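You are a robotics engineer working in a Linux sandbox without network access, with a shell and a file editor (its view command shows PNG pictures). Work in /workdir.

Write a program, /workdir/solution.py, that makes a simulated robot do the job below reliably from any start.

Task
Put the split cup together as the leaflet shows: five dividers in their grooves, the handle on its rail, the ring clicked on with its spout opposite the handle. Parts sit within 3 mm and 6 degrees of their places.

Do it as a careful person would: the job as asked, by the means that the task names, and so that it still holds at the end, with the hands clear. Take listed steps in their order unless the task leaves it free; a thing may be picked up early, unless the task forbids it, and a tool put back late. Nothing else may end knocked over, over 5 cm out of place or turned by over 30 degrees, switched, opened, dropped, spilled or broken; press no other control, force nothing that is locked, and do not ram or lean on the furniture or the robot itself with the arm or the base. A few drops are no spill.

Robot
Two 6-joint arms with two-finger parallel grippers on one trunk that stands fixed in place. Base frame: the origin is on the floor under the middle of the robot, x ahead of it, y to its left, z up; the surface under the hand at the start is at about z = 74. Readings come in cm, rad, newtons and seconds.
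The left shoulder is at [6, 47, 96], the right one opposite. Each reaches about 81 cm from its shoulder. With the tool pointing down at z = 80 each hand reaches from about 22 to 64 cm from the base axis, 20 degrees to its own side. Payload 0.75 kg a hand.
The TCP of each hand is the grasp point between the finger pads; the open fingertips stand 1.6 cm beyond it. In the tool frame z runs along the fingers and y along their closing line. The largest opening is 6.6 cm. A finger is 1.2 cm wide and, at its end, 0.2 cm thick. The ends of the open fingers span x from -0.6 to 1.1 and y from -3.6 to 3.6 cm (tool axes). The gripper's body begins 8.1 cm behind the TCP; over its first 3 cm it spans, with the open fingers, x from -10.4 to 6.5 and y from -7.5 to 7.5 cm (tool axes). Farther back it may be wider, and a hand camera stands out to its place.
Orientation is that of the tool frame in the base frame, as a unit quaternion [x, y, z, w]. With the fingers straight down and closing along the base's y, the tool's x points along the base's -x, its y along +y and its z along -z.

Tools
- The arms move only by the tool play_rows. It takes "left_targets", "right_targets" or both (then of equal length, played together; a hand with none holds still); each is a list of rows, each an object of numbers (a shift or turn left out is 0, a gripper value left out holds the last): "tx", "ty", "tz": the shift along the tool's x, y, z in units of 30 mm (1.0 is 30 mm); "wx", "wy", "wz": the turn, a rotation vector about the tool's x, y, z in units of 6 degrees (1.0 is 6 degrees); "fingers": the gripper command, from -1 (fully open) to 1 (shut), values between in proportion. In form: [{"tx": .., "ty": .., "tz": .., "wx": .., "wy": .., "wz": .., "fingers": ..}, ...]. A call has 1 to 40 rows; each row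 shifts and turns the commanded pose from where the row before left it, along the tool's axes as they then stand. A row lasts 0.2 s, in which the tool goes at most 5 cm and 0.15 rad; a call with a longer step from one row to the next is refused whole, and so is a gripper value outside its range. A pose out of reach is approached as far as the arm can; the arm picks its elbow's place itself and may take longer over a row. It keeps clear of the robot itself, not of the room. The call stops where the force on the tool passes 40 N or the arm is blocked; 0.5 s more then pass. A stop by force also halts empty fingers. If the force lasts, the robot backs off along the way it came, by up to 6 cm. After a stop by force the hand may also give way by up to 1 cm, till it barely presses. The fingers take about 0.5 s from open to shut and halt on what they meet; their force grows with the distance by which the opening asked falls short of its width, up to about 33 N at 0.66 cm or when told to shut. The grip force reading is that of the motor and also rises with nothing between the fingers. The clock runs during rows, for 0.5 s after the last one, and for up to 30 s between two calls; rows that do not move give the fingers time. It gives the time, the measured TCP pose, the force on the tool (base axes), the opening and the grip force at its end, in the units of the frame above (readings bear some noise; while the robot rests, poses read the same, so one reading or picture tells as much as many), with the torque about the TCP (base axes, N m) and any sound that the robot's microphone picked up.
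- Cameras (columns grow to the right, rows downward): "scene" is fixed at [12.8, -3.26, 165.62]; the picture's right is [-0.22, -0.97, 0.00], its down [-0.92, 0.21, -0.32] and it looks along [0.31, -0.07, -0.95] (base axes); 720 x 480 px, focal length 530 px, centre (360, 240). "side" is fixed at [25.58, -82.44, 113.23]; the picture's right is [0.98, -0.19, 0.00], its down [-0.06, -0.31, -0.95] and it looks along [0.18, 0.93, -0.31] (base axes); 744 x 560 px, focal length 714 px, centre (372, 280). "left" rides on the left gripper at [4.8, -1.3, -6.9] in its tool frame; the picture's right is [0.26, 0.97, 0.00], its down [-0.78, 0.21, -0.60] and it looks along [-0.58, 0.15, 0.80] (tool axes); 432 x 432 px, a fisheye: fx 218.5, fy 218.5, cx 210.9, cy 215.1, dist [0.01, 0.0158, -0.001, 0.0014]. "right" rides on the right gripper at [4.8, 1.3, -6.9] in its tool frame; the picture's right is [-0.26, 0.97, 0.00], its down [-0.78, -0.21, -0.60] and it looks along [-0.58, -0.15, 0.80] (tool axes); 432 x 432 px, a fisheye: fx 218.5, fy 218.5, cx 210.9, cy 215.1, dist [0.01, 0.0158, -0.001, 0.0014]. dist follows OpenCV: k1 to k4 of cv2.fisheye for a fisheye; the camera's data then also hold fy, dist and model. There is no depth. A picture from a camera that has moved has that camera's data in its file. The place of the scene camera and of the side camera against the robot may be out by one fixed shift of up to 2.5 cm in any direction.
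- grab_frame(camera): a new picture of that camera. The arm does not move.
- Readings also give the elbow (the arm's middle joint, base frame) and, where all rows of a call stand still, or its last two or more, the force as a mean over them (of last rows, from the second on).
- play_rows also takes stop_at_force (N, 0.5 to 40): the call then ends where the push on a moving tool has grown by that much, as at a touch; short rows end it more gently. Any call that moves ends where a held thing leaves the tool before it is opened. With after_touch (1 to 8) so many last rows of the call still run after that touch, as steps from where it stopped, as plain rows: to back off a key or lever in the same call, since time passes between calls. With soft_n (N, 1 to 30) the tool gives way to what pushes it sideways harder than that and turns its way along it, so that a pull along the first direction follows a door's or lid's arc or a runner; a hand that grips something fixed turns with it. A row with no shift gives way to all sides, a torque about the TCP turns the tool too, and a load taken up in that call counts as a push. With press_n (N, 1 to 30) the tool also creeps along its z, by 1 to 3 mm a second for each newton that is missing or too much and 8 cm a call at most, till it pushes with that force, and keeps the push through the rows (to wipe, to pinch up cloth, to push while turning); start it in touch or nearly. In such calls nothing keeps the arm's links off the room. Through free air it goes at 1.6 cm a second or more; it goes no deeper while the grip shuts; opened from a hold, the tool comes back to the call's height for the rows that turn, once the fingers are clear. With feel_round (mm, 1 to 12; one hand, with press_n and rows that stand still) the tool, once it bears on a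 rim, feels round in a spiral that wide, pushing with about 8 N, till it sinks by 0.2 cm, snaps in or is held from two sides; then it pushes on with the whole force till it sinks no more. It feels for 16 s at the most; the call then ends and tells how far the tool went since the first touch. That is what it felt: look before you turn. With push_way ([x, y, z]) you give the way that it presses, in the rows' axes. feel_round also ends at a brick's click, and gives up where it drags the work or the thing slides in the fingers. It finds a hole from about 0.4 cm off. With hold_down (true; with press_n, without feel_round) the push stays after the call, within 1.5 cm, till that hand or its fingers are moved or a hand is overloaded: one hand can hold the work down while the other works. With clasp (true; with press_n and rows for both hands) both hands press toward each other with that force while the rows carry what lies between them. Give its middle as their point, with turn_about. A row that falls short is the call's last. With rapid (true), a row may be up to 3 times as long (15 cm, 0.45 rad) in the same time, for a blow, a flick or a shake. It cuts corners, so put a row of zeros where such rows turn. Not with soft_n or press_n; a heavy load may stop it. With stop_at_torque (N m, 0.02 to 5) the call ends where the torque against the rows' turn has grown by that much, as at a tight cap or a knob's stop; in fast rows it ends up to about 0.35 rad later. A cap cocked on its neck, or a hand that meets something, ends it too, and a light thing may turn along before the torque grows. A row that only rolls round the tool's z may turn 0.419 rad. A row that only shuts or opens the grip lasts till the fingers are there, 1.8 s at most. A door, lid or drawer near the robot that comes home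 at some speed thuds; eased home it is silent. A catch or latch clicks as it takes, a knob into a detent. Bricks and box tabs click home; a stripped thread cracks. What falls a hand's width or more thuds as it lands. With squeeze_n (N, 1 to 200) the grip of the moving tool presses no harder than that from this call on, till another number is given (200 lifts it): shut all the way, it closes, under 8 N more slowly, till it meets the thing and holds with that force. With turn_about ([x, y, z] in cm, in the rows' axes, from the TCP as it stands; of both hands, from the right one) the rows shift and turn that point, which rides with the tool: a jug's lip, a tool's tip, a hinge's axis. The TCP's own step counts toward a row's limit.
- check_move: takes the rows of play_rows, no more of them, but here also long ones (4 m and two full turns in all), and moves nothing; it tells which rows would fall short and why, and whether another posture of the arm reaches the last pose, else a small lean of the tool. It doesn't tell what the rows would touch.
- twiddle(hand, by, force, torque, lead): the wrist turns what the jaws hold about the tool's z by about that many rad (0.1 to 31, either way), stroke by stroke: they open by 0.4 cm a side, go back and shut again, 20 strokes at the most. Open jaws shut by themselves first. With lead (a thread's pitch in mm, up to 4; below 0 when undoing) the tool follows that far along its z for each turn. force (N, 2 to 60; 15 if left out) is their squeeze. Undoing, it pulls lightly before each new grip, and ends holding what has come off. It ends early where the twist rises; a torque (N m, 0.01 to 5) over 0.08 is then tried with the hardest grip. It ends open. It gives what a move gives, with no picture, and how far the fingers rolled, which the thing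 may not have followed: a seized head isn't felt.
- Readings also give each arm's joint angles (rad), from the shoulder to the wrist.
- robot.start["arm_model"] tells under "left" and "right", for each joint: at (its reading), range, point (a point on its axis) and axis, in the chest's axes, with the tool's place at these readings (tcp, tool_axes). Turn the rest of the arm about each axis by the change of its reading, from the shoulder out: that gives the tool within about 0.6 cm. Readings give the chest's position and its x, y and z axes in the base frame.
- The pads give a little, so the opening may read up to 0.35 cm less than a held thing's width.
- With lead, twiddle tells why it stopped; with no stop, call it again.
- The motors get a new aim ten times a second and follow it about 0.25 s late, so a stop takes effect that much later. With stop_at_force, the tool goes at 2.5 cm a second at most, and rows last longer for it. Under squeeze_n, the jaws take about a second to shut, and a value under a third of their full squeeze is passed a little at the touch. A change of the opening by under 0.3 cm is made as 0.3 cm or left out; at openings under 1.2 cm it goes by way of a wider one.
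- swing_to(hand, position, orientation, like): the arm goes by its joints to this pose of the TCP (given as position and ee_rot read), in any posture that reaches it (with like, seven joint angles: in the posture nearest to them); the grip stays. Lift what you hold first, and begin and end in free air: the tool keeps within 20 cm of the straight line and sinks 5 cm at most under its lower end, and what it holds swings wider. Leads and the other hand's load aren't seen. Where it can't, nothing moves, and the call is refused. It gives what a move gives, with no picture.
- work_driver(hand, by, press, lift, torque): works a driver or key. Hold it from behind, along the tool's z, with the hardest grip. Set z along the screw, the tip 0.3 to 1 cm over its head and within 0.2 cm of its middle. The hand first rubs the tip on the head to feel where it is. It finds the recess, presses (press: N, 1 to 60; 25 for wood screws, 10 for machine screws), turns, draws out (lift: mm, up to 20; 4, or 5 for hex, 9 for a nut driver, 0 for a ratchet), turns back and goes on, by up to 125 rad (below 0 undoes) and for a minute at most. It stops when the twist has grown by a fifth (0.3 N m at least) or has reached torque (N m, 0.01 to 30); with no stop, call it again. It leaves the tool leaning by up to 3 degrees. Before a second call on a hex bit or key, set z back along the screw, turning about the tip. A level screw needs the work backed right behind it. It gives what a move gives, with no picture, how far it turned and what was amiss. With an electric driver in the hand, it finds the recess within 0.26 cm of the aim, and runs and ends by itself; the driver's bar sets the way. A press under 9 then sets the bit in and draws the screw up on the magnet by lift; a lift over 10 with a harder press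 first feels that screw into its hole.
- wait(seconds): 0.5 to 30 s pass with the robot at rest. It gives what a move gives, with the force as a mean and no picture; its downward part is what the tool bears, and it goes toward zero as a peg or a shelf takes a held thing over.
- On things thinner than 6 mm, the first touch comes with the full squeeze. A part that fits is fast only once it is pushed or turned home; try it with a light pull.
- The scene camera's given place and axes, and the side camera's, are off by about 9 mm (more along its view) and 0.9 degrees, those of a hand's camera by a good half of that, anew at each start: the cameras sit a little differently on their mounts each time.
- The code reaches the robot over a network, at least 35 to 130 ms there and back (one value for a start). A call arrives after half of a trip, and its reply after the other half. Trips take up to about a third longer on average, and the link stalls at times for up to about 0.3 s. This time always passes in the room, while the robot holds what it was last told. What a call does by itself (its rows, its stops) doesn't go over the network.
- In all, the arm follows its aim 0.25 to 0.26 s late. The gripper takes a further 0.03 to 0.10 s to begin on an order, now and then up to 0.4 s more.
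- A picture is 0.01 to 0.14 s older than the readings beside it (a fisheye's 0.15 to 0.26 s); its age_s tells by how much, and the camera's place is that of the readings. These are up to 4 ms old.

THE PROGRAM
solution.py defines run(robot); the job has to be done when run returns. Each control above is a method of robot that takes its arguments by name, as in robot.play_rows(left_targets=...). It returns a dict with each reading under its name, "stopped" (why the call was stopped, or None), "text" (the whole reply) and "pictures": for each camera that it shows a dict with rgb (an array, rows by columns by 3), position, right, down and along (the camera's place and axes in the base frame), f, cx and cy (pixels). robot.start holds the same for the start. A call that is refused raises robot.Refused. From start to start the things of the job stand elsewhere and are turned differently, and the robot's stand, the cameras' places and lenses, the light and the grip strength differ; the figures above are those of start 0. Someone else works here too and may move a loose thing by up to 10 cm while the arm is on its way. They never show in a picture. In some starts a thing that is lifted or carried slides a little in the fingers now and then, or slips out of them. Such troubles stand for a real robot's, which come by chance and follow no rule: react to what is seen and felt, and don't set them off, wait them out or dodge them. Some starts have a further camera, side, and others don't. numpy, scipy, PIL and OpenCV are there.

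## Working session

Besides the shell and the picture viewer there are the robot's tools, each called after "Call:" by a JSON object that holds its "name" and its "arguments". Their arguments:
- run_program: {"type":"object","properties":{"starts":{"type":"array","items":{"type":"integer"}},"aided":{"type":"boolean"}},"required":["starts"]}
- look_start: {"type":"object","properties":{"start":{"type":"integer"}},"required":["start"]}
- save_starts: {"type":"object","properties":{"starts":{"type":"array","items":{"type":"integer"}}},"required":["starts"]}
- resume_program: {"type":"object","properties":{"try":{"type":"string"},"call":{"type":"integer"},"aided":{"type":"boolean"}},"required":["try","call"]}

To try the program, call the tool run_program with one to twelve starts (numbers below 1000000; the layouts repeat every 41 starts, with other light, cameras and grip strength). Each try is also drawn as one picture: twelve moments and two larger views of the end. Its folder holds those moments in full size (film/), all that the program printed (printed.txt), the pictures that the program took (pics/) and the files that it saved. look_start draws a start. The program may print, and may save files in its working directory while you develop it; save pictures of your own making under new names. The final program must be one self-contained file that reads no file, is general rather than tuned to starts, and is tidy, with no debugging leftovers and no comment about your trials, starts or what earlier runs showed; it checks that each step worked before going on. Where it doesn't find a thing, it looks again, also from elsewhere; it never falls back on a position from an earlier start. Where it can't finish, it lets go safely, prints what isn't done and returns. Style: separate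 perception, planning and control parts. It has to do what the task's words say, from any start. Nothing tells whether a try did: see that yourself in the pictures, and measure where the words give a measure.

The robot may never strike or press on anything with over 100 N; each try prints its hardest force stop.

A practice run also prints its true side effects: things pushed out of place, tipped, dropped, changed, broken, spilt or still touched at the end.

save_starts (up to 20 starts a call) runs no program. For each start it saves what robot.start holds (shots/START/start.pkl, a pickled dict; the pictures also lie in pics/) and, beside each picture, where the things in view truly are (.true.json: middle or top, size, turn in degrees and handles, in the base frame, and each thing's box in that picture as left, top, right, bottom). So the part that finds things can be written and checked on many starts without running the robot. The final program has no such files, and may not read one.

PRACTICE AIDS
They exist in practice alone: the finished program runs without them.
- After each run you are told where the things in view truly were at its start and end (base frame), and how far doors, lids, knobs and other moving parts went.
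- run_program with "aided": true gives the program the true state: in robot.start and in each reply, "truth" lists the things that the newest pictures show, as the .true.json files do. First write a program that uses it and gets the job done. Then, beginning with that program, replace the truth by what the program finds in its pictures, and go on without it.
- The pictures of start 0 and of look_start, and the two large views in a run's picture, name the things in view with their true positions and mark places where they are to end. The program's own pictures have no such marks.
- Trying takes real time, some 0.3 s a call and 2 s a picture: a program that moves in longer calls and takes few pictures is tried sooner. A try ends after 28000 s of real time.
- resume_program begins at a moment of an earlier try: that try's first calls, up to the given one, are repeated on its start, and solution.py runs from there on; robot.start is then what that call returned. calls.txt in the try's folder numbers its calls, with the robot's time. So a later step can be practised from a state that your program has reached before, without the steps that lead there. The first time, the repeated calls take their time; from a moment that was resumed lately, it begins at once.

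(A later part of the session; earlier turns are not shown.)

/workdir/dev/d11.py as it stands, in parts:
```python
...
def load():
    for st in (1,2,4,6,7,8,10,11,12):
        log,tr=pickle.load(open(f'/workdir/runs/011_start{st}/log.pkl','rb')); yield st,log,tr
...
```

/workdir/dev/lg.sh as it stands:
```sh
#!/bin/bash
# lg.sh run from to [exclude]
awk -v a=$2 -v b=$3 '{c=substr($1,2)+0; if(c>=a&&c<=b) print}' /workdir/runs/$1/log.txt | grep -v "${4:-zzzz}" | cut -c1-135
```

Call:
{"name": "run_program", "arguments": {"starts": [314159,41017,2063,3180,12303,397,5055,1678,20509,32811,9131,13683], "aided": true}}

```text
start 314159: the program ran to its end; ended at 552 s after 318 calls; force stops 0; side effects: none; picture: runs/029_start314159/film.png
truly, at the start (base frame, cm): split cup middle [26.8, 3.9, 78.2], turned -89.0 degrees; blue divider middle [39.5, 30.1, 78.5], turned -60.0 degrees; yellow divider middle [47.0, 34.4, 78.5], turned -60.0 degrees; yellow divider middle [32.3, 26.1, 78.5], turned -60.0 degrees; red divider middle [35.8, 28.0, 78.5], turned -60.0 degrees; red divider middle [43.1, 32.2, 78.5], turned -60.0 degrees; cup handle middle [40.0, 9.6, 76.9], turned 120.0 degrees; spout ring middle [45.4, -13.4, 75.3], turned 79.0 degrees; divider rack middle [39.6, 30.2, 75.1], turned -60.0 degrees; split cup leaflet middle [67.7, 12.9, 87.3], turned -84.0 degrees
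truly, at the end (base frame, cm): split cup middle [29.2, 3.8, 78.2], turned -107.0 degrees; blue divider middle [29.4, 4.5, 78.4], turned -107.0 degrees; yellow divider middle [31.0, 3.9, 78.4], turned -107.0 degrees; yellow divider middle [27.8, 4.9, 78.4], turned -107.0 degrees; red divider middle [26.3, 5.5, 78.4], turned -107.0 degrees; red divider middle [32.6, 3.4, 78.4], turned -107.0 degrees; cup handle middle [27.2, -3.0, 78.1], turned -106.0 degrees; spout ring middle [29.7, 5.3, 83.1], turned -107.0 degrees; red painting middle [27.6, 65.0, 74.8], turned -96.0 degrees; purple painting middle [40.6, 65.0, 74.8], turned -82.0 degrees; hub disc middle [45.6, -63.5, 74.7], turned -90.0 degrees; spindle knob middle [52.6, -57.5, 74.9], turned -90.0 degrees; divider rack middle [39.4, 30.1, 75.1], turned -60.0 degrees
The split cup is put together.
calls 318 t 552.3 cpu 48

start 41017: the program ran to its end; ended at 520 s after 300 calls; force stops 0; side effects: none; picture: runs/029_start41017/film.png
truly, at the start (base frame, cm): split cup middle [26.8, 3.9, 78.2], turned -89.0 degrees; blue divider middle [39.5, 30.1, 78.5], turned -60.0 degrees; yellow divider middle [47.0, 34.4, 78.5], turned -60.0 degrees; yellow divider middle [32.3, 26.1, 78.5], turned -60.0 degrees; red divider middle [35.8, 28.0, 78.5], turned -60.0 degrees; red divider middle [43.1, 32.2, 78.5], turned -60.0 degrees; cup handle middle [40.0, 9.6, 76.9], turned 120.0 degrees; spout ring middle [45.4, -13.4, 75.3], turned 79.0 degrees; divider rack middle [39.6, 30.2, 75.1], turned -60.0 degrees; split cup leaflet middle [67.7, 12.9, 87.3], turned -84.0 degrees; purple painting middle [40.6, 65.0, 74.8], turned -82.0 degrees; red painting middle [27.6, 65.0, 74.8],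 turned -96.0 degrees; orange squeeze bottle middle [78.1, 42.0, 81.9], turned -90.0 degrees; teal squeeze bottle middle [76.6, 49.5, 81.9], turned -90.0 degrees
truly, at the end (base frame, cm): split cup middle [27.9, 4.6, 78.2], turned -110.0 degrees; blue divider middle [28.0, 5.2, 78.4], turned -110.0 degrees; yellow divider middle [29.6, 4.6, 78.4], turned -110.0 degrees; yellow divider middle [26.5, 5.8, 78.4], turned -110.0 degrees; red divider middle [25.0, 6.4, 78.4], turned -110.0 degrees; red divider middle [31.3, 4.1, 78.4], turned -110.0 degrees; cup handle middle [25.5, -2.0, 78.1], turned -110.0 degrees; spout ring middle [28.4, 6.1, 83.1], turned -110.0 degrees; red painting middle [27.6, 65.0, 74.8], turned -96.0 degrees; purple painting middle [40.6, 65.0, 74.8], turned -82.0 degrees; hub disc middle [45.6, -63.5, 74.7], turned -90.0 degrees; spindle knob middle [52.6, -57.5, 74.9], turned -90.0 degrees; divider rack middle [39.3, 30.0, 75.1], turned -60.0 degrees
The split cup is put together.
calls 300 t 519.5 cpu 40

start 2063: the program ran to its end; ended at 662 s after 377 calls; force stops 0; side effects: none; picture: runs/029_start2063/film.png
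truly, at the start (base frame, cm): split cup middle [45.4, 7.7, 78.2], turned 85.0 degrees; blue divider middle [44.9, 25.2, 78.5], turned -94.0 degrees; yellow divider middle [53.5, 24.7, 78.5], turned -94.0 degrees; yellow divider middle [36.7, 25.8, 78.5], turned -94.0 degrees; red divider middle [40.7, 25.5, 78.5], turned -94.0 degrees; red divider middle [49.1, 25.0, 78.5], turned -94.0 degrees; cup handle middle [35.1, 9.3, 76.9], turned -82.0 degrees; spout ring middle [33.6, -9.4, 75.3], turned 36.0 degrees; divider rack middle [45.0, 25.2, 75.1], turned -94.0 degrees; split cup leaflet middle [69.6, 12.4, 87.3], turned -82.0 degrees
truly, at the end (base frame, cm): split cup middle [46.5, -0.4, 78.2], turned 177.0 degrees; blue divider middle [47.1, -0.5, 78.4], turned -3.0 degrees; yellow divider middle [47.1, -2.2, 78.4], turned -3.0 degrees; yellow divider middle [47.2, 1.3, 78.4], turned -3.0 degrees; red divider middle [47.4, 2.9, 78.4], turned -3.0 degrees; red divider middle [47.1, -3.8, 78.4], turned 177.0 degrees; cup handle middle [39.5, 0.0, 78.1], turned 177.0 degrees; spout ring middle [48.1, -0.6, 83.1], turned 175.0 degrees; red painting middle [27.6, 65.0, 74.8], turned -96.0 degrees; purple painting middle [40.6, 65.0, 74.8], turned -82.0 degrees; hub disc middle [45.6, -63.5, 74.7], turned -90.0 degrees; spindle knob middle [52.6, -57.5, 74.9], turned -90.0 degrees
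trouble: the cup is out of the left arm's reach
trouble: the cup is out of the left arm's reach
The split cup is put together.
calls 377 t 662.3 cpu 60

start 3180: the program ran to its end; ended at 485 s after 279 calls; force stops 0; side effects: none; picture: runs/029_start3180/film.png
truly, at the start (base frame, cm): split cup middle [25.7, 3.3, 78.2], turned -20.0 degrees; blue divider middle [37.2, 20.0, 78.5], turned -115.0 degrees; yellow divider middle [45.0, 16.4, 78.5], turned -115.0 degrees; yellow divider middle [29.7, 23.5, 78.5], turned -115.0 degrees; red divider middle [33.4, 21.8, 78.5], turned -115.0 degrees; red divider middle [41.0, 18.3, 78.5], turned -115.0 degrees; cup handle middle [33.3, -9.3, 76.9], turned 88.0 degrees; spout ring middle [35.0, -26.3, 75.3], turned 175.0 degrees; divider rack middle [37.3, 20.0, 75.1], turned -115.0 degrees; split cup leaflet middle [64.8, -8.3, 87.3], turned -95.0 degrees
truly, at the end (base frame, cm): split cup middle [25.5, 4.2, 78.2], turned -21.0 degrees; blue divider middle [24.9, 4.3, 78.4], turned 159.0 degrees; yellow divider middle [25.5, 5.9, 78.4], turned 159.0 degrees; yellow divider middle [24.2, 2.8, 78.4], turned 159.0 degrees; red divider middle [23.8, 1.3, 78.4], turned 159.0 degrees; red divider middle [26.0, 7.5, 78.4], turned 160.0 degrees; cup handle middle [32.1, 1.7, 78.1], turned -21.0 degrees; spout ring middle [24.0, 4.7, 83.1], turned -21.0 degrees; red painting middle [27.6, 55.0, 74.8], turned -96.0 degrees; purple painting middle [40.6, 55.0, 74.8], turned -82.0 degrees; hub disc middle [45.6, -73.5, 74.7], turned -90.0 degrees; spindle knob middle [52.6, -67.5, 74.9], turned -90.0 degrees
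The split cup is put together.
calls 279 t 485.3 cpu 27

start 12303: the program ran to its end; ended at 594 s after 345 calls; force stops 0; side effects: none; picture: runs/029_start12303/film.png
truly, at the start (base frame, cm): split cup middle [38.9, 3.4, 78.2], turned 37.0 degrees; blue divider middle [30.5, 24.9, 78.5], turned -63.0 degrees; yellow divider middle [38.2, 28.7, 78.5], turned -63.0 degrees; yellow divider middle [23.2, 21.2, 78.5], turned -63.0 degrees; red divider middle [26.7, 23.0, 78.5], turned -63.0 degrees; red divider middle [34.2, 26.8, 78.5], turned -63.0 degrees; cup handle middle [51.3, 15.4, 76.9], turned 139.0 degrees; spout ring middle [37.6, -14.8, 75.3], turned 163.0 degrees; divider rack middle [30.6, 24.9, 75.1], turned -63.0 degrees; purple painting middle [40.6, 60.0, 74.8], turned -82.0 degrees; teal squeeze bottle middle [76.6, 44.5, 81.9], turned -90.0 degrees; red painting middle [27.6, 60.0, 74.8], turned -96.0 degrees; orange squeeze bottle middle [78.1, 37.0, 81.9], turned -90.0 degrees; split cup leaflet middle [67.9, 3.5, 87.3], turned -86.0 degrees
truly, at the end (base frame, cm): split cup middle [27.4, 2.6, 78.2], turned -103.0 degrees; blue divider middle [27.5, 3.2, 78.4], turned -103.0 degrees; yellow divider middle [29.2, 2.9, 78.4], turned -103.0 degrees; yellow divider middle [25.9, 3.6, 78.4], turned -103.0 degrees; red divider middle [24.3, 4.0, 78.4], turned -103.0 degrees; red divider middle [30.8, 2.6, 78.4], turned -103.0 degrees; cup handle middle [25.8, -4.2, 78.1], turned -103.0 degrees; spout ring middle [27.8, 4.2, 83.1], turned -102.0 degrees; red painting middle [27.6, 60.0, 74.8], turned -96.0 degrees; purple painting middle [40.6, 60.0, 74.8], turned -82.0 degrees; hub disc middle [45.6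, -68.5, 74.7], turned -90.0 degrees; spindle knob middle [52.6, -62.5, 74.9], turned -90.0 degrees; divider rack middle [30.4, 24.9, 75.1], turned -63.0 degrees
The split cup is put together.
calls 345 t 593.5 cpu 43

start 397: the program ran to its end; ended at 502 s after 301 calls; force stops 0; side effects: none; picture: runs/029_start397/film.png
truly, at the start (base frame, cm): split cup middle [28.0, -9.9, 78.2], turned -110.0 degrees; blue divider middle [33.6, 11.0, 78.5], turned -101.0 degrees; yellow divider middle [42.1, 9.4, 78.5], turned -101.0 degrees; yellow divider middle [25.6, 12.5, 78.5], turned -101.0 degrees; red divider middle [29.5, 11.8, 78.5], turned -101.0 degrees; red divider middle [37.8, 10.3, 78.5], turned -101.0 degrees; cup handle middle [45.2, -17.7, 76.9], turned 56.0 degrees; spout ring middle [33.4, -29.9, 75.3], turned 68.0 degrees; divider rack middle [33.7, 11.0, 75.1], turned -101.0 degrees; split cup leaflet middle [69.2, -1.1, 87.3], turned -101.0 degrees
truly, at the end (base frame, cm): split cup middle [29.0, -8.7, 78.2], turned -111.0 degrees; blue divider middle [29.2, -8.2, 78.4], turned -111.0 degrees; yellow divider middle [27.7, -7.5, 78.4], turned -111.0 degrees; yellow divider middle [30.9, -8.7, 78.4], turned -111.0 degrees; red divider middle [32.4, -9.3, 78.4], turned -111.0 degrees; red divider middle [26.2, -7.0, 78.4], turned -111.0 degrees; cup handle middle [26.5, -15.3, 78.1], turned -111.0 degrees; spout ring middle [29.6, -7.3, 83.1], turned -111.0 degrees; red painting middle [27.6, 50.0, 74.8], turned -96.0 degrees; purple painting middle [40.6, 50.0, 74.8], turned -82.0 degrees; hub disc middle [45.6, -78.5, 74.7], turned -90.0 degrees; spindle knob middle [52.6, -72.5, 74.9], turned -90.0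 degrees
The split cup is put together.
calls 301 t 502.2 cpu 31

start 5055: the program ran to its end; ended at 532 s after 322 calls; force stops 0; side effects: none; picture: runs/029_start5055/film.png
truly, at the start (base frame, cm): split cup middle [31.1, -8.3, 78.2], turned 175.0 degrees; blue divider middle [31.9, 20.0, 78.5], turned -74.0 degrees; yellow divider middle [40.2, 22.3, 78.5], turned -74.0 degrees; yellow divider middle [24.0, 17.7, 78.5], turned -74.0 degrees; red divider middle [27.8, 18.8, 78.5], turned -74.0 degrees; red divider middle [35.9, 21.1, 78.5], turned -74.0 degrees; cup handle middle [35.8, 2.9, 76.9], turned 137.0 degrees; spout ring middle [45.4, -8.9, 75.3], turned 89.0 degrees; divider rack middle [32.0, 20.0, 75.1], turned -74.0 degrees; purple painting middle [40.6, 55.0, 74.8], turned -82.0 degrees; red painting middle [27.6, 55.0, 74.8], turned -96.0 degrees; teal squeeze bottle middle [76.6, 39.5, 81.9], turned -90.0 degrees; orange squeeze bottle middle [78.1, 32.0, 81.9], turned -90.0 degrees
truly, at the end (base frame, cm): split cup middle [31.1, -6.8, 78.2], turned 114.0 degrees; blue divider middle [31.4, -7.4, 78.4], turned -66.0 degrees; yellow divider middle [29.8, -8.0, 78.4], turned -66.0 degrees; yellow divider middle [32.9, -6.6, 78.4], turned -66.0 degrees; red divider middle [34.3, -6.0, 78.4], turned -66.0 degrees; red divider middle [28.3, -8.6, 78.4], turned -66.0 degrees; cup handle middle [28.2, -0.4, 78.1], turned 114.0 degrees; spout ring middle [31.8, -8.2, 83.1], turned 115.0 degrees; red painting middle [27.6, 55.0, 74.8], turned -96.0 degrees; purple painting middle [40.6, 55.0, 74.8], turned -82.0 degrees; hub disc middle [45.6, -73.5, 74.7], turned -90.0 degrees; spindle knob middle [52.6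, -67.5, 74.9], turned -90.0 degrees
The split cup is put together.
calls 322 t 531.9 cpu 43

start 1678: the program ran to its end; ended at 700 s after 384 calls; force stops 0; side effects: none; picture: runs/029_start1678/film.png
truly, at the start (base frame, cm): split cup middle [39.4, -10.1, 78.2], turned -180.0 degrees; blue divider middle [42.3, 6.4, 78.5], turned -75.0 degrees; yellow divider middle [50.6, 8.6, 78.5], turned -75.0 degrees; yellow divider middle [34.4, 4.2, 78.5], turned -75.0 degrees; red divider middle [38.2, 5.3, 78.5], turned -75.0 degrees; red divider middle [46.3, 7.5, 78.5], turned -75.0 degrees; cup handle middle [60.1, 13.9, 76.9], turned -167.0 degrees; spout ring middle [58.6, -21.8, 75.3], turned -144.0 degrees; divider rack middle [42.4, 6.4, 75.1], turned -75.0 degrees
truly, at the end (base frame, cm): split cup middle [44.7, -6.1, 78.2], turned 166.0 degrees; blue divider middle [45.4, -6.3, 78.4], turned -14.0 degrees; yellow divider middle [45.8, -4.6, 78.4], turned 166.0 degrees; yellow divider middle [45.0, -7.9, 78.4], turned -14.0 degrees; red divider middle [44.5, -9.5, 78.4], turned -14.0 degrees; red divider middle [46.2, -3.1, 78.4], turned -14.0 degrees; cup handle middle [37.9, -4.5, 78.1], turned 166.0 degrees; spout ring middle [46.3, -6.5, 83.1], turned 166.0 degrees; red painting middle [42.6, 55.0, 74.8], turned -96.0 degrees; purple painting middle [55.6, 55.0, 74.8], turned -82.0 degrees
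The split cup is put together.
calls 384 t 699.6 cpu 60

start 20509: the program ran to its end; ended at 615 s after 358 calls; force stops 0; side effects: none; picture: runs/029_start20509/film.png
truly, at the start (base frame, cm): split cup middle [42.2, -9.1, 78.2], turned 43.0 degrees; blue divider middle [35.8, 7.2, 78.5], turned -75.0 degrees; yellow divider middle [44.1, 9.4, 78.5], turned -75.0 degrees; yellow divider middle [27.9, 5.0, 78.5], turned -75.0 degrees; red divider middle [31.8, 6.1, 78.5], turned -75.0 degrees; red divider middle [39.9, 8.3, 78.5], turned -75.0 degrees; cup handle middle [28.8, -29.3, 76.9], turned -133.0 degrees; spout ring middle [41.0, -35.6, 75.3], turned -116.0 degrees; divider rack middle [35.9, 7.2, 75.1], turned -75.0 degrees; split cup leaflet middle [67.1, -1.1, 87.3], turned -93.0 degrees; red painting middle [32.6, 45.0, 74.8], turned -96.0 degrees; purple painting middle [45.6, 45.0, 74.8], turned -82.0 degrees
truly, at the end (base frame, cm): split cup middle [33.7, -8.1, 78.2], turned -26.0 degrees; blue divider middle [33.1, -7.8, 78.4], turned 154.0 degrees; yellow divider middle [32.3, -9.3, 78.4], turned -26.0 degrees; yellow divider middle [33.9, -6.3, 78.4], turned 154.0 degrees; red divider middle [34.6, -4.8, 78.4], turned -26.0 degrees; red divider middle [31.6, -10.8, 78.4], turned -26.0 degrees; cup handle middle [40.0, -11.2, 78.1], turned -26.0 degrees; spout ring middle [32.3, -7.4, 83.1], turned -26.0 degrees; red painting middle [32.6, 45.0, 74.8], turned -96.0 degrees; hub disc middle [50.6, -83.5, 74.7], turned -90.0 degrees
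The split cup is put together.
calls 358 t 615.0 cpu 53

start 32811: the program ran to its end; ended at 528 s after 321 calls; force stops 0; side effects: none; picture: runs/029_start32811/film.png
truly, at the start (base frame, cm): split cup middle [52.7, 5.8, 78.2], turned 110.0 degrees; blue divider middle [53.6, 26.9, 78.5], turned -98.0 degrees; yellow divider middle [62.1, 25.7, 78.5], turned -98.0 degrees; yellow divider middle [45.4, 27.9, 78.5], turned -98.0 degrees; red divider middle [49.4, 27.4, 78.5], turned -98.0 degrees; red divider middle [57.7, 26.3, 78.5], turned -98.0 degrees; cup handle middle [40.6, -10.1, 76.9], turned 20.0 degrees; spout ring middle [56.2, -17.4, 75.3], turned -127.0 degrees; divider rack middle [53.7, 26.8, 75.1], turned -98.0 degrees
truly, at the end (base frame, cm): split cup middle [44.4, -30.0, 78.2], turned -1.0 degrees; blue divider middle [43.6, -30.0, 78.4], turned 179.0 degrees; yellow divider middle [43.6, -31.7, 78.4], turned 179.0 degrees; yellow divider middle [43.7, -28.3, 78.4], turned 179.0 degrees; red divider middle [43.5, -33.3, 78.4], turned 179.0 degrees; red divider middle [43.7, -26.7, 78.4], turned 179.0 degrees; cup handle middle [51.4, -30.1, 78.1], turned -1.0 degrees; spout ring middle [42.8, -30.0, 83.1], turned 0.0 degrees
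The split cup is put together.
calls 321 t 527.5 cpu 41

start 9131: the program ran to its end; ended at 496 s after 296 calls; force stops 0; side effects: none; picture: runs/029_start9131/film.png
truly, at the start (base frame, cm): split cup middle [39.7, -12.7, 78.2], turned -59.0 degrees; blue divider middle [35.0, 11.1, 78.5], turned -101.0 degrees; yellow divider middle [43.5, 9.5, 78.5], turned -101.0 degrees; yellow divider middle [27.0, 12.7, 78.5], turned -101.0 degrees; red divider middle [30.9, 11.9, 78.5], turned -101.0 degrees; red divider middle [39.1, 10.4, 78.5], turned -101.0 degrees; cup handle middle [45.9, 0.2, 76.9], turned -122.0 degrees; spout ring middle [28.1, -31.4, 75.3], turned 173.0 degrees; divider rack middle [35.1, 11.1, 75.1], turned -101.0 degrees; purple painting middle [40.6, 50.0, 74.8], turned -82.0 degrees; red painting middle [27.6, 50.0, 74.8], turned -96.0 degrees; orange squeeze bottle middle [78.1, 27.0, 81.9], turned -90.0 degrees
truly, at the end (base frame, cm): split cup middle [39.5, -10.9, 78.2], turned -57.0 degrees; blue divider middle [39.2, -10.4, 78.4], turned -57.0 degrees; yellow divider middle [37.8, -11.3, 78.4], turned -58.0 degrees; yellow divider middle [40.6, -9.5, 78.4], turned -57.0 degrees; red divider middle [41.9, -8.5, 78.4], turned -57.0 degrees; red divider middle [36.3, -12.1, 78.4], turned -57.0 degrees; cup handle middle [43.3, -16.8, 78.1], turned -57.0 degrees; spout ring middle [38.7, -9.6, 83.1], turned -58.0 degrees; red painting middle [27.6, 50.0, 74.8], turned -96.0 degrees; purple painting middle [40.6, 50.0, 74.8], turned -82.0 degrees; hub disc middle [45.6, -78.5, 74.7], turned -90.0 degrees; spindle knob middle [52.6, -72.5, 74.9], turned -90.0 degrees
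The split cup is put together.
calls 296 t 495.7 cpu 40

start 13683: the program ran to its end; ended at 739 s after 432 calls; force stops 2, the hardest at 46 N; side effects: split ring is still touched; picture: runs/029_start13683/film.png
truly, at the start (base frame, cm): split cup middle [53.6, -12.9, 78.2], turned 84.0 degrees; blue divider middle [49.4, 9.5, 78.5], turned -118.0 degrees; yellow divider middle [57.0, 5.5, 78.5], turned -118.0 degrees; yellow divider middle [42.2, 13.4, 78.5], turned -118.0 degrees; red divider middle [45.7, 11.5, 78.5], turned -118.0 degrees; red divider middle [53.1, 7.6, 78.5], turned -118.0 degrees; cup handle middle [37.3, -8.1, 76.9], turned -21.0 degrees; spout ring middle [47.7, -33.1, 75.3], turned 80.0 degrees; divider rack middle [49.5, 9.5, 75.1], turned -118.0 degrees; split cup leaflet middle [79.7, -12.1, 87.3], turned -84.0 degrees; red painting middle [37.6, 45.0, 74.8], turned -96.0 degrees
truly, at the end (base frame, cm): split cup middle [29.9, 59.1, 99.9], turned 92.0 degrees; blue divider middle [29.9, 58.4, 100.1], turned 92.0 degrees; yellow divider middle [31.6, 58.5, 100.1], turned 92.0 degrees; yellow divider middle [28.2, 58.4, 100.1], turned 92.0 degrees; red divider middle [26.6, 58.2, 100.1], turned 92.0 degrees; red divider middle [33.2, 58.4, 100.1], turned 91.0 degrees; cup handle middle [29.6, 66.2, 99.7], turned 92.0 degrees; spout ring middle [29.9, 57.5, 104.7], turned 92.0 degrees; red painting middle [37.7, 45.0, 74.8], turned -98.0 degrees; purple painting middle [50.6, 45.0, 74.8], turned -82.0 degrees
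trouble: the right arm was stopped: stopped in row 1 (right hand): the force on the tool passed its limit at 40 N (the readings are from after the stop); the commanded pose is now the measured one
trouble: the cup isn't where it was
trouble: the cup can't be found
trouble: the cup isn't where it was
trouble: the cup can't be found
trouble: the cup isn't where it was
Stopped because the cup isn't where it was.  Not fitted: ring.
calls 432 t 739.4 cpu 54
```

```bash
cd /workdir/dev; ./lg.sh 029_start13683 290 400 "TRUTH.*divider" | cut -c1-170 | head -70; python3 - <<'E'
import pickle,numpy as np
st,REC,C=pickle.load(open('/workdir/runs/029_start13683/rec.pkl','rb'))
for i,(n,r) in enumerate(REC,1):
    if r.get('stopped') or 'press_n' in r['kw']:
        for k in (i-4,i-2,i-1,i,i+1):
            n2,r2=REC[k-1]
            print(k,n2,{a:b for a,b in r2['kw'].items() if 'targets' not in a},r2.get('right_position'),r2.get('right_ft_force'),r2.get('right_finger_gap'),r2.get('heard'),str(r2.get('stopped'))[:60])
        print(r['text'][:700]); print()
E
./lg.sh 029_start2063 0 400 "TRUTH.*divider" | grep -B12 -A6 TROUBLE | cut -c1-140
```

```text
c291 locate handle [sup 0.90 n 92] #87
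c291 approach handle right 8.91 0.73
c295 locate handle [sup 0.88 n 123] #88
c295 approach handle right 2.60 0.11
c297 shut handle 1.37 -0.18 <-0.08 0.21 -0.19 | -0.6 -0.3 0.0>
c301    TRUTH cup handle (38.1, -2.0, 88.7, -45.0, 2, 85.7, 91.6)
c301 grip handle [sup 0.95 n 94] (0.47 0.19 4.77 yaw 179.9 lean 177.7) #89
c301 locate cup [sup 0.96 n 230] #90
c304    TRUTH cup handle (38.1, -2.7, 86.8, -44.0, 1, 83.8, 89.7)
c304 grip handle [sup 0.99 n 99] (0.47 0.19 4.77 yaw 179.9 lean 177.6) #91
c304 locate cup [sup 0.95 n 186] #92
c310    TRUTH cup handle (38.1, -2.6, 86.2, -44.0, 1, 83.2, 89.1)
c310 grip handle [sup 0.98 n 99] (0.47 0.19 4.77 yaw 179.9 lean 177.6) #93
c310 locate cup [sup 0.97 n 189] #94
c310 hover [0.04, 0.02, 0.14]
c313    TRUTH cup handle (37.9, -2.5, 84.6, -44.0, 1, 81.6, 87.5)
c313 grip handle [sup 0.96 n 86] (0.46 0.20 4.77 yaw 179.9 lean 177.6) #95
c313 locate cup [sup 0.92 n 163] #96
c313 led -0.01 <0.08 -0.10 -0.02 | -0.4 -0.2 -0.5> [0.09, 0.08, 0.04]
c316    TRUTH split cup (32.8, 2.3, 78.2, -43.0, 0, 74.0, 82.5)
c316    TRUTH cup handle (37.9, -2.4, 82.4, -43.0, 1, 79.5, 85.3)
c316 grip handle [sup 1.00 n 62] (0.47 0.20 4.77 yaw 179.9 lean 177.6) #97
c316 locate cup [sup 0.82 n 125] #98
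c316 entered -0.01 <-0.05 0.03 -0.07 | -0.1 0.6 -0.2> [0.05, 0.03, 0.06]
c317 down 0.28
c321    TRUTH split cup (32.8, 2.5, 78.2, -43.0, 0, 74.0, 82.5)
c321    TRUTH cup handle (38.0, -2.4, 78.1, -43.0, 1, 75.1, 81.0)
c321 locate cup [sup 0.91 n 205] #99
c321 seated handle [sup 0.91 n 60] <-0.03 0.02 -0.17 | -0.0 0.6 0.2>
c325 locate ring [sup 0.98 n 338] #100
c325 approach ring right 11.08 0.29
c329 locate ring [sup 0.95 n 291] #101
c329 approach ring right 2.60 0.14
c331 shut ring 1.08 0.04 <-0.10 0.05 0.04 | 0.1 -0.1 0.2>
c336    TRUTH spout ring (31.8, 3.1, 87.4, -44.0, 7, 85.2, 89.6)
c336 grip ring [sup 0.88 n 218] (-0.11 0.01 2.93 yaw 90.2 lean 179.3) #102
c336 locate cup [sup 0.93 n 190] #103
c339    TRUTH spout ring (31.2, 3.3, 85.4, -43.0, 8, 83.3, 87.6)
c339 grip ring [sup 0.91 n 221] (-0.11 0.01 2.93 yaw 90.2 lean 179.3) #104
c339 locate cup [sup 0.79 n 144] #105
c345    TRUTH spout ring (31.3, 3.1, 85.3, -43.0, 8, 83.1, 87.4)
c345 grip ring [sup 0.92 n 220] (-0.11 0.01 2.92 yaw 90.2 lean 179.4) #106
c345 locate cup [sup 0.80 n 139] #107
c345 hover [0.12, 0.05, 0.02]
c351    TRUTH spout ring (31.3, 3.2, 85.4, -43.0, 9, 83.2, 87.6)
c351 grip ring [sup 0.91 n 216] (-0.11 0.01 2.92 yaw 90.3 lean 179.4) #108
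c351 locate cup [sup 0.83 n 143] #109
c351 hover [0.06, 0.13, 0.17]
c354    TRUTH spout ring (31.4, 3.5, 83.8, -42.0, 8, 81.7, 86.0)
c354 grip ring [sup 0.94 n 221] (-0.11 0.01 2.92 yaw 90.2 lean 179.5) #110
c354 locate cup [sup 0.70 n 109] #111
c354 led -0.10 <-0.01 -0.22 -0.05 | -0.4 -0.1 0.3> [0.05, 0.24, 0.13]
c357    TRUTH split cup (32.8, 2.7, 78.3, -42.0, 0, 74.0, 82.5)
c357    TRUTH cup handle (38.1, -2.0, 78.1, -42.0, 1, 75.1, 81.0)
c357    TRUTH spout ring (31.7, 3.9, 83.2, -42.0, 1, 81.8, 84.6)
c357 grip ring [sup 0.92 n 217] (-0.11 0.01 2.91 yaw 90.3 lean 179.6) #112
c357 locate cup [sup 0.93 n 109] #113
c357 entered 0.43 <-0.15 -0.11 0.46 | 0.2 -0.2 0.4> [0.19, 0.14, 0.49]
c358 REPLY None {'heard': 'snap'} 1.08
c359 REPLY stopped in row 1 (right hand): the force on the tool passed its limit at 40 N (the readings are from after the stop); the co
c359 TROUBLE the right arm was stopped: stopped in row 1 (right hand): the force on the tool passed its limit at 40 N (the readings are
c366    TRUTH split cup (33.4, 3.6, 78.2, -42.0, 0, 74.0, 82.5)
c366    TRUTH cup handle (38.5, -1.2, 78.1, -42.0, 1, 75.1, 81.0)
c366    TRUTH spout ring (32.2, 4.7, 83.1, -42.0, 0, 81.7, 84.4)
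c366 locate ring [sup 0.90 n 259] #114
c366 approach ring left 6 0.57
c370 locate ring [sup 0.91 n 266] #115
c370 approach ring left 2.60 0.06
c372 shut ring 1.08 0.22 <0.05 -0.24 0.33 | 0.5 -0.1 0.1>
c376    TRUTH split cup (32.8, 2.1, 83.4, -43.0, 6, 78.6, 88.2)
354 grab_frame {'camera': 'right'} None None None None None
356 wait {'seconds': 0.5} [32.66, 3.67, 84.63] [-5.1, -8.5, 4.1] 1.08 None None
357 grab_frame {'camera': 'right'} None None None None None
358 play_rows {'press_n': 26, 'push_way': [-0.007880331470084519, -0.003055324277351344, 0.9999642820468547]} [33.11, 4.48, 84.45] [-5.3, -7.7, 25.3] 1.08 snap None
359 play_rows {} [33.05, 4.47, 83.76] [0.8, -1.5, 2.0] 2.3 None stopped in row 1 (right hand): the force on the tool passed 
t: 596.1
left_position: [29.76, 57.91, 105.91]
left_ee_rot: [-0.001, 0.995, -0.046, 0.084]
left_ft_force: [-0.1, -0.1, 0.1]
left_mean force: [0.07, 0.02, -0.15]
left_wrist_torque: [-0.01, -0.01, 0.03]
left_finger_gap: 0.84
left_grasp_force: 0.1
left_joint angles: [-0.559, -0.391, 0.0, 1.979, 0.168, 1.461, -0.569]
left_elbow: [1.0, 43.92, 126.01]
right_position: [33.11, 4.48, 84.45]
right_ee_rot: [0.914, 0.402, 0.047, 0.016]
right_ft_force: [-5.3, -7.7, 25.3]
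right_mean force: [-3.04, -4.05, 20.68]
right_wrist_torque: [-0.27, 0.24, -0.09]
right_finger_gap: 1.08
right_grasp_force: 32.8
right_joint angles: [1.115, 0.925, 0.0, 0.812, -0.087, 1.354, -2.838]
right_elbow: [18.09, -22.3, 109.29]
rig

355 play_rows {} [32.66, 3.67, 84.63] [-6.2, -8.5, 4.3] 1.08 None None
357 grab_frame {'camera': 'right'} None None None None None
358 play_rows {'press_n': 26, 'push_way': [-0.007880331470084519, -0.003055324277351344, 0.9999642820468547]} [33.11, 4.48, 84.45] [-5.3, -7.7, 25.3] 1.08 snap None
359 play_rows {} [33.05, 4.47, 83.76] [0.8, -1.5, 2.0] 2.3 None stopped in row 1 (right hand): the force on the tool passed 
360 play_rows {} [33.01, 4.28, 85.15] [-1.4, -0.2, -2.8] 2.27 None None
t: 597.0
left_position: [29.76, 57.91, 105.91]
left_ee_rot: [-0.001, 0.995, -0.046, 0.084]
left_ft_force: [0.4, -0.2, 0.2]
left_mean force: [-0.07, -0.2, -0.09]
left_wrist_torque: [0.0, 0.02, 0.01]
left_finger_gap: 0.84
left_grasp_force: 0.0
left_joint angles: [-0.559, -0.391, 0.0, 1.979, 0.168, 1.461, -0.569]
left_elbow: [1.0, 43.92, 126.01]
right_position: [33.05, 4.47, 83.76]
right_ee_rot: [0.913, 0.405, 0.046, 0.017]
right_ft_force: [0.8, -1.5, 2.0]
right_mean force: [-4.6, -6.77, 24.08]
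right_wrist_torque: [0.04, 0.01, 0.03]
right_finger_gap: 2.3
right_grasp_force: 0.1
right_joint angles: [1.115, 0.934, 0.0, 0.819, -0.087, 1.34, -2.843]
right_elbow: [18.08, -22.19, 109.12]
right joints 

425 wait {'seconds': 0.5} [35.1, 2.63, 97.57] [-0.9, -1.1, 0.5] 6.57 None None
427 wait {'seconds': 0.5} [35.06, 2.68, 97.49] [-1.4, -1.7, -0.1] 6.57 None None
428 grab_frame {'camera': 'left'} None None None None None
429 play_rows {} [34.97, 2.57, 97.67] [-3.1, -3.2, 0.3] 6.57 None stopped in row 19 (left hand): the force on the tool passed 
430 play_rows {} [34.95, 2.53, 97.69] [-1.9, -1.4, 1.2] 6.57 None None
t: 728.3
left_position: [38.79, 37.03, 85.64]
left_ee_rot: [0.206, 0.978, -0.006, 0.022]
left_ft_force: [1.0, -1.2, 0.9]
left_wrist_torque: [0.22, -0.31, -0.11]
left_finger_gap: 1.18
left_grasp_force: 32.8
left_joint angles: [0.29, 0.15, 0.0, 2.115, 0.014, 0.833, -0.134]
left_elbow: [15.89, 44.0, 124.79]
right_position: [34.97, 2.57, 97.67]
right_ee_rot: [0.921, -0.387, -0.043, -0.026]
right_ft_force: [-3.1, -3.2, 0.3]
right_wrist_torque: [0.03, -0.12, 0.03]
right_finger_gap: 6.57
right_grasp_force: 0.0
right_joint angles: [1.009, 0.986, 0.0, 0.246, 0.096, 1.869, -1.306]
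right_elbow: [21.1, -23.01, 107.6]
left joints allow a turn about the tool's z of: [2.793, -3.142]
chest position: [-0.02,

c136 rack 0.87 0.87 (44.25 25.25 74.00 yaw -93.0 lean 0.0)
c136 locate yellow divider [sup 0.66 n 67] #40
c136 approach yellow divider left 2.60 0.10
c138 shut yellow divider 0.12 0.00 <0.14 0.09 -0.06 | -0.4 0.1 -0.3>
c143 grip yellow divider [sup 0.92 n 86] (3.48 0.02 6.52 yaw -179.8 lean 152.8) #41
c143 locate cup [sup 0.92 n 222] #42
c146 grip yellow divider [sup 0.90 n 84] (3.48 0.02 6.51 yaw -179.8 lean 152.9) #43
c146 locate cup [sup 0.92 n 218] #44
c152    TRUTH split cup (46.8, -0.1, 78.2, 102.0, 0, 74.0, 82.5)
c152 grip yellow divider [sup 0.92 n 82] (3.44 0.03 7.31 yaw -179.5 lean 155.3) #45
c152 locate cup [sup 0.89 n 226] #46
c152 hover [0.22, 0.01, 1.63]
c152 TROUBLE the cup is out of the left arm's reach
c153 cup plan (46.00 0.00 74.00 yaw 165.0 lean 0.0) right 1.49 32.30 57.54
c158 locate cup [sup 0.88 n 179] #47
c158 approach cup right 6 0.33
c162 locate cup [sup 0.77 n 147] #48
c162 approach cup right 2.60 0.16
c164 shut cup 0.28 -0.21 <0.11 -0.03 -0.09 | -0.1 -0.0 0.1>
c167    TRUTH split cup (46.7, -0.4, 81.3, 98.0, 1, 76.8, 85.7)
c167 grip cup [sup 0.66 n 98] (0.37 -4.98 8.17 yaw -180.0 lean 180.0) #49
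c170    TRUTH split cup (46.1, -0.2, 81.8, 163.0, 1, 77.4, 86.2)
c170 grip cup [sup 0.73 n 110] (0.37 -4.97 8.18 yaw -180.0 lean 179.8) #50
c171 set down 0.31 74.13
c175    TRUTH split cup (46.6, -0.2, 78.2, 162.0, 0, 74.0, 82.5)
c175 locate cup [sup 0.89 n 180] #51
c179 grip yellow divider [sup 0.97 n 84] (3.36 0.04 8.45 yaw -179.7 lean 158.1) #52
c179 locate cup [sup 0.97 n 245] #53
c179 TROUBLE the cup is out of the left arm's reach
c180 cup plan (44.00 0.00 74.00 yaw 165.0 lean 0.0) right 0.76 32.41 50.28
c184 locate cup [sup 0.92 n 193] #54
c184 approach cup right 6 0.59
c189 locate cup [sup 0.82 n 158] #55
c189 approach cup right 2.60 0.12
c191 shut cup 0.23 0.07 <-0.07 -0.09 0.13 | -0.1 0.0 0.8>
```

```bash
cd /workdir/dev; python3 - <<'E'
import pickle,numpy as np,glob
for d in sorted(glob.glob('/workdir/runs/02[1-9]*')):
    try: st,REC,C=pickle.load(open(d+'/rec.pkl','rb'))
    except Exception: continue
    out=[]
    for i,(n,r) in enumerate(REC):
        if r['kw'].get('press_n',0)>20:
            h='left' if 'left_targets' in r['kw'] else 'right'; p=[x for m,x in REC[:i] if m!='grab_frame'][-1]
            out.append('%s %d before %s after %s dz %.2f %s %s'%(h[0],r['kw']['press_n'],np.round(p[h+'_ft_force']).astype(int).tolist(),np.round(r[h+'_ft_force']).astype(int).tolist(),r[h+'_position'][2]-p[h+'_position'][2],r.get('heard'),'STOP' if r['stopped'] else ''))
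    print(d[14:],' | '.join(out))
E
```

```text
021_start0 r 26 before [3, 4, -1] after [-5, -5, 27] dz -0.21 snap 
021_start10 r 26 before [3, 4, 0] after [-2, -5, 28] dz -0.19 snap 
021_start11 r 26 before [4, 6, 0] after [-4, -5, 27] dz -0.21 snap 
021_start13 r 26 before [3, 6, 3] after [0, -3, 27] dz -0.64 snap 
021_start2 r 26 before [4, 8, 0] after [-1, -3, 28] dz -0.19 snap 
021_start24 r 26 before [3, 3, 0] after [-2, -6, 27] dz -0.25 snap 
021_start3 r 26 before [2, 6, 1] after [-3, -6, 28] dz -0.18 snap 
021_start4 r 26 before [-5, -9, 3] after [-3, -4, 26] dz -0.20 snap 
021_start6 r 26 before [2, 4, 2] after [-3, -5, 29] dz -0.23 snap 
021_start7 r 26 before [2, 4, 1] after [-4, -8, 29] dz -0.20 snap 
021_start8 r 26 before [-5, -9, 3] after [0, 0, 28] dz -0.26 snap 
021_start9 r 26 before [3, 6, -1] after [-4, -6, 29] dz -0.18 snap 
022_start14 r 26 before [1, 4, 4] after [-4, -4, 29] dz -0.31 None  | r 30 before [-3, -4, 26] after [-4, -5, 30] dz -0.02 None  | r 30 before [-4, -5, 30] after [-3, -3, 31] dz 0.00 None  | r 26 before [2, 4, 6] after [-5, -5, 28] dz -0.32 None  | r 30 before [-4, -4, 28] after [-3, -3, 28] dz -0.33 None  | r 30 before [-4, -3, 31] after [-3, -4, 32] dz 0.01 None  | r 26 before [2, 5, 3] after [-5, -6, 26] dz -0.27 None  | r 30 before [-4, -5, 26] after [-8, -8, 34] dz -0.03 None  | r 30 before [-6, -8, 31] after [-5, -6, 32] dz -0.03 None  | r 26 before [4, 4, -1] after [-6, -8, 26] dz -0.09 None 
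022_start15 r 26 before [-6, -4, 2] after [-3, -1, 29] dz -0.20 snap 
022_start17 r 26 before [-1, 0, 8] after [-2, -4, 28] dz -0.13 snap 
022_start18 r 26 before [4, 3, 1] after [-7, -7, 29] dz -0.18 snap 
022_start19 r 26 before [2, 4, 0] after [-4, -6, 29] dz -0.16 snap 
022_start20 r 26 before [4, 3, 1] after [-7, -4, 28] dz -0.18 snap 
022_start21 r 26 before [3, 5, 0] after [-2, -4, 28] dz -0.23 snap 
022_start22 r 26 before [4, 4, 0] after [-2, -4, 27] dz -0.21 snap 
022_start23 r 26 before [4, 8, -2] after [-1, -3, 27] dz -0.25 snap 
022_start25 r 26 before [-6, -9, 4] after [0, 0, 27] dz -0.23 snap 
022_start26 r 26 before [4, 4, 1] after [-4, -5, 27] dz -0.17 snap 
022_start27 r 26 before [5, 4, 2] after [-6, -7, 27] dz -0.18 snap 
023_start14 r 26 before [4, 5, -2] after [-3, -5, 28] dz -0.16 snap 
023_start27 r 26 before [4, 5, 0] after [-1, -4, 28] dz -0.18 snap 
023_start28 r 26 before [-4, -5, 6] after [-4, -7, 28] dz -0.19 snap 
023_start29 r 26 before [4, 4, 1] after [-4, -5, 28] dz -0.23 snap 
023_start30 r 26 before [3, 7, 0] after [-3, -5, 29] dz -0.18 snap 
023_start31 r 26 before [4, 6, 1] after [-2, -5, 27] dz -0.23 snap 
023_start32 r 26 before [-5, -8, 4] after [-3, -4, 29] dz -0.20 snap 
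023_start33 r 26 before [4, 6, -1] after [-2, -6, 28] dz -0.17 snap 
023_start34 r 26 before [4, 6, -1] after [-1, -5, 27] dz -0.19 snap 
023_start35 r 26 before [-3, -3, 3] after [-6, -7, 29] dz -0.23 snap 
023_start36 r 26 before [3, 3, 0] after [-1, -5, 26] dz -0.22 snap 
023_start37 r 26 before [3, 6, 0] after [-3, -8, 29] dz -0.19 snap 
024_start0 
024_start1 r 26 before [5, 6, 2] after [-1, -4, 28] dz -0.22 snap 
024_start2 r 26 before [4, 4, -1] after [-2, -5, 28] dz -0.18 snap 
024_start3 r 26 before [-5, -9, 3] after [0, -2, 28] dz -0.18 snap 
024_start4 
024_start5 r 26 before [2, 0, 9] after [-2, -7, 28] dz -0.15 snap 
024_start6 
024_start7 
024_start8 r 26 before [-6, -9, 5] after [1, 0, 28] dz -0.18 snap 
024_start9 r 26 before [4, 4, 0] after [-4, -6, 27] dz -0.16 snap 
025_start10 r 26 before [4, 5, -1] after [-3, -5, 27] dz -0.20 snap 
025_start11 r 26 before [3, 5, -1] after [-2, -5, 25] dz -0.18 snap 
025_start12 r 26 before [-1, -2, 12] after [-5, -5, 30] dz -0.11 snap 
025_start13 r 26 before [2, 7, -1] after [-2, -6, 28] dz -0.19 snap 
025_start15 r 26 before [-4, -4, 2] after [0, 2, 26] dz -0.22 snap 
025_start16 r 26 before [5, 7, 1] after [-2, -5, 27] dz -0.27 snap 
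025_start4 r 26 before [-5, -8, 2] after [0, 2, 28] dz -0.22 snap 
025_start7 
027_start1003 r 26 before [4, 6, -1] after [-4, -5, 28] dz -0.20 snap 
027_start200017 r 26 before [4, 6, 0] after [-2, -4, 28] dz -0.23 snap 
027_start2048 r 26 before [4, 6, 0] after [-2, -4, 27] dz -0.20 snap 
027_start257 r 26 before [4, 3, 0] after [-4, -1, 25] dz -0.17 snap 
027_start314159 
027_start38 r 26 before [5, 4, -1] after [-4, -5, 28] dz -0.23 snap 
027_start39 r 26 before [4, 6, 0] after [-3, -5, 28] dz -0.24 snap 
027_start5555 r 26 before [5, 4, 0] after [-5, -4, 26] dz -0.20 snap 
027_start555555 r 26 before [-2, -5, 6] after [-1, -4, 28] dz -0.19 snap 
027_start700001 r 26 before [-6, -10, 4] after [2, -1, 27] dz -0.19 snap 
027_start77777 r 26 before [3, 4, 0] after [-5, -4, 29] dz -0.23 snap 
027_start999998 r 26 before [-6, -9, 1] after [1, -2, 25] dz -0.22 snap 
029_start12303 r 26 before [-2, -1, 4] after [-5, -8, 28] dz -0.20 snap 
029_start13683 r 26 before [-5, -8, 4] after [-5, -8, 25] dz -0.18 snap 
029_start1678 r 26 before [-7, -8, 4] after [-2, -3, 26] dz -0.23 snap 
029_start20509 r 26 before [3, 6, -1] after [-4, -5, 29] dz -0.12 snap 
029_start2063 r 26 before [-8, -9, 1] after [-1, -4, 26] dz -0.24 snap 
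029_start314159 r 26 before [-1, -2, 4] after [-3, -4, 28] dz -0.19 snap 
029_start3180 r 26 before [3, 8, -1] after [-2, -5, 27] dz -0.25 snap 
029_start32811 r 26 before [3, 2, 2] after [-5, 0, 26] dz -0.18 snap 
029_start397 r 26 before [-3, -5, 6] after [-5, -6, 27] dz -0.16 snap 
029_start41017 r 26 before [-4, -8, 4] after [-3, -3, 28] dz -0.19 snap 
029_start5055 r 26 before [3, 5, 0] after [-3, -5, 29] dz -0.18 snap 
029_start9131 r 26 before [4, 4, 1] after [-2, -5, 29] dz -0.24 snap 
```

```bash
cd /workdir/dev; cat > rel.py <<'E'
import pickle,numpy as np,glob,sys
for d in sorted(glob.glob('/workdir/runs/'+sys.argv[1])):
    try: st,REC,C=pickle.load(open(d+'/rec.pkl','rb'))
    except Exception: continue
    for i,(n,r) in enumerate(REC):
        if r['kw'].get('press_n',0)>20:
            h='left' if 'left_targets' in r['kw'] else 'right'; z=r[h+'_position'][2]
            print(d[14:],' | '.join('%s dz %.2f F %s gap %.1f'%(x['kw'].get('press_n',''),x[h+'_position'][2]-z,np.round(x[h+'_ft_force']).astype(int).tolist(),x[h+'_finger_gap']) for m,x in REC[i:i+4] if m=='play_rows'))
E
python3 rel.py '02[79]*'; grep -c "^c[0-9]* down" ../runs/029*/log.txt | head -3; cat ../runs/02[1-9]*/log.txt | grep " down " | grep -v "set down" | awk '{print $3}' | sort -n | awk '{a[NR]=$1} END{print a[1],a[int(NR/2)],a[int(NR*.95)],a[NR-2],a[NR-1],a[NR],NR}'
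```

```text
027_start1003 26 dz 0.00 F [-4, -5, 28] gap 1.1 |  dz 0.01 F [0, 0, 0] gap 2.6 |  dz 0.85 F [-1, 0, -3] gap 2.6
027_start200017 26 dz 0.00 F [-2, -4, 28] gap 1.1 |  dz 0.06 F [-1, -1, 1] gap 2.6 |  dz 1.42 F [0, 0, -4] gap 2.6
027_start2048 26 dz 0.00 F [-2, -4, 27] gap 1.1 |  dz -0.74 F [0, 0, 20] gap 2.6 |  dz 0.77 F [0, 0, -4] gap 2.6
027_start257 26 dz 0.00 F [-4, -1, 25] gap 1.1 |  dz -1.29 F [0, 1, 3] gap 2.6 |  dz 2.63 F [-1, 0, -3] gap 2.6
027_start38 26 dz 0.00 F [-4, -5, 28] gap 1.1 |  dz -0.97 F [1, 0, 16] gap 2.6 |  dz 1.26 F [0, 0, -3] gap 2.6
027_start39 26 dz 0.00 F [-3, -5, 28] gap 1.1 |  dz -0.71 F [-1, -1, 21] gap 2.6 |  dz 1.03 F [0, -1, -3] gap 2.6
027_start5555 26 dz 0.00 F [-5, -4, 26] gap 1.1 |  dz -2.54 F [1, 0, 5] gap 2.6 |  dz 0.79 F [1, 2, -3] gap 2.6
027_start555555 26 dz 0.00 F [-1, -4, 28] gap 1.1 |  dz -0.58 F [-1, -4, 18] gap 2.6 |  dz 2.17 F [0, 0, -3] gap 2.6
027_start700001 26 dz 0.00 F [2, -1, 27] gap 1.1 |  dz 0.03 F [-4, -4, 0] gap 2.6 |  dz 1.22 F [2, 1, -2] gap 2.6
027_start77777 26 dz 0.00 F [-5, -4, 29] gap 1.1 |  dz -0.66 F [-3, -1, 20] gap 2.6 |  dz 1.58 F [0, 0, -3] gap 2.6
027_start999998 26 dz 0.00 F [1, -2, 25] gap 1.1 |  dz 0.07 F [0, 2, 1] gap 2.6 |  dz 1.12 F [2, 0, -4] gap 2.6
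029_start12303 26 dz 0.00 F [-5, -8, 28] gap 1.1 |  dz 0.01 F [1, 3, 0] gap 2.6 |  dz 1.52 F [1, 1, -4] gap 2.6
029_start13683 26 dz 0.00 F [-5, -8, 25] gap 1.1 |  dz -0.69 F [1, -2, 2] gap 2.3 |  dz 0.70 F [-1, 0, -3] gap 2.3 |  dz 20.91 F [5, -1, 2] gap 2.3
029_start1678 26 dz 0.00 F [-2, -3, 26] gap 1.1 |  dz -0.72 F [-1, -3, 19] gap 2.6 |  dz 1.35 F [0, 0, -2] gap 2.6
029_start20509 26 dz 0.00 F [-4, -5, 29] gap 1.1 |  dz 0.07 F [1, 0, 0] gap 2.6 |  dz 1.37 F [0, 0, -4] gap 2.6
029_start2063 26 dz 0.00 F [-1, -4, 26] gap 1.1 |  dz -1.03 F [-4, -6, 18] gap 2.6 |  dz 0.61 F [-7, -9, 0] gap 2.6
029_start314159 26 dz 0.00 F [-3, -4, 28] gap 1.1 |  dz -1.47 F [-2, 0, 15] gap 2.6 |  dz 1.20 F [0, 2, -2] gap 2.6
029_start3180 26 dz 0.00 F [-2, -5, 27] gap 1.1 |  dz -0.76 F [0, -1, 19] gap 2.4 |  dz 0.51 F [0, 1, -3] gap 2.6
029_start32811 26 dz 0.00 F [-5, 0, 26] gap 1.1 |  dz -0.48 F [0, 0, 16] gap 2.6 |  dz 2.46 F [-1, 0, -4] gap 2.6
029_start397 26 dz 0.00 F [-5, -6, 27] gap 1.1 |  dz -0.61 F [-2, -2, 20] gap 2.6 |  dz 2.64 F [1, 0, -3] gap 2.6
029_start41017 26 dz 0.00 F [-3, -3, 28] gap 1.1 |  dz -1.49 F [0, 3, 15] gap 2.6 |  dz 1.25 F [0, 2, -2] gap 2.6
029_start5055 26 dz 0.00 F [-3, -5, 29] gap 1.1 |  dz -1.70 F [1, 0, 6] gap 2.6 |  dz 1.64 F [0, -1, -3] gap 2.6
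029_start9131 26 dz 0.00 F [-2, -5, 29] gap 1.1 |  dz 0.03 F [0, 1, 0] gap 2.6 |  dz 1.17 F [0, 0, -4] gap 2.6
../runs/029_start12303/log.txt:6
../runs/029_start13683/log.txt:6
../runs/029_start1678/log.txt:6
-0.31 0.12 0.38 0.68 0.97 0.97 449
```

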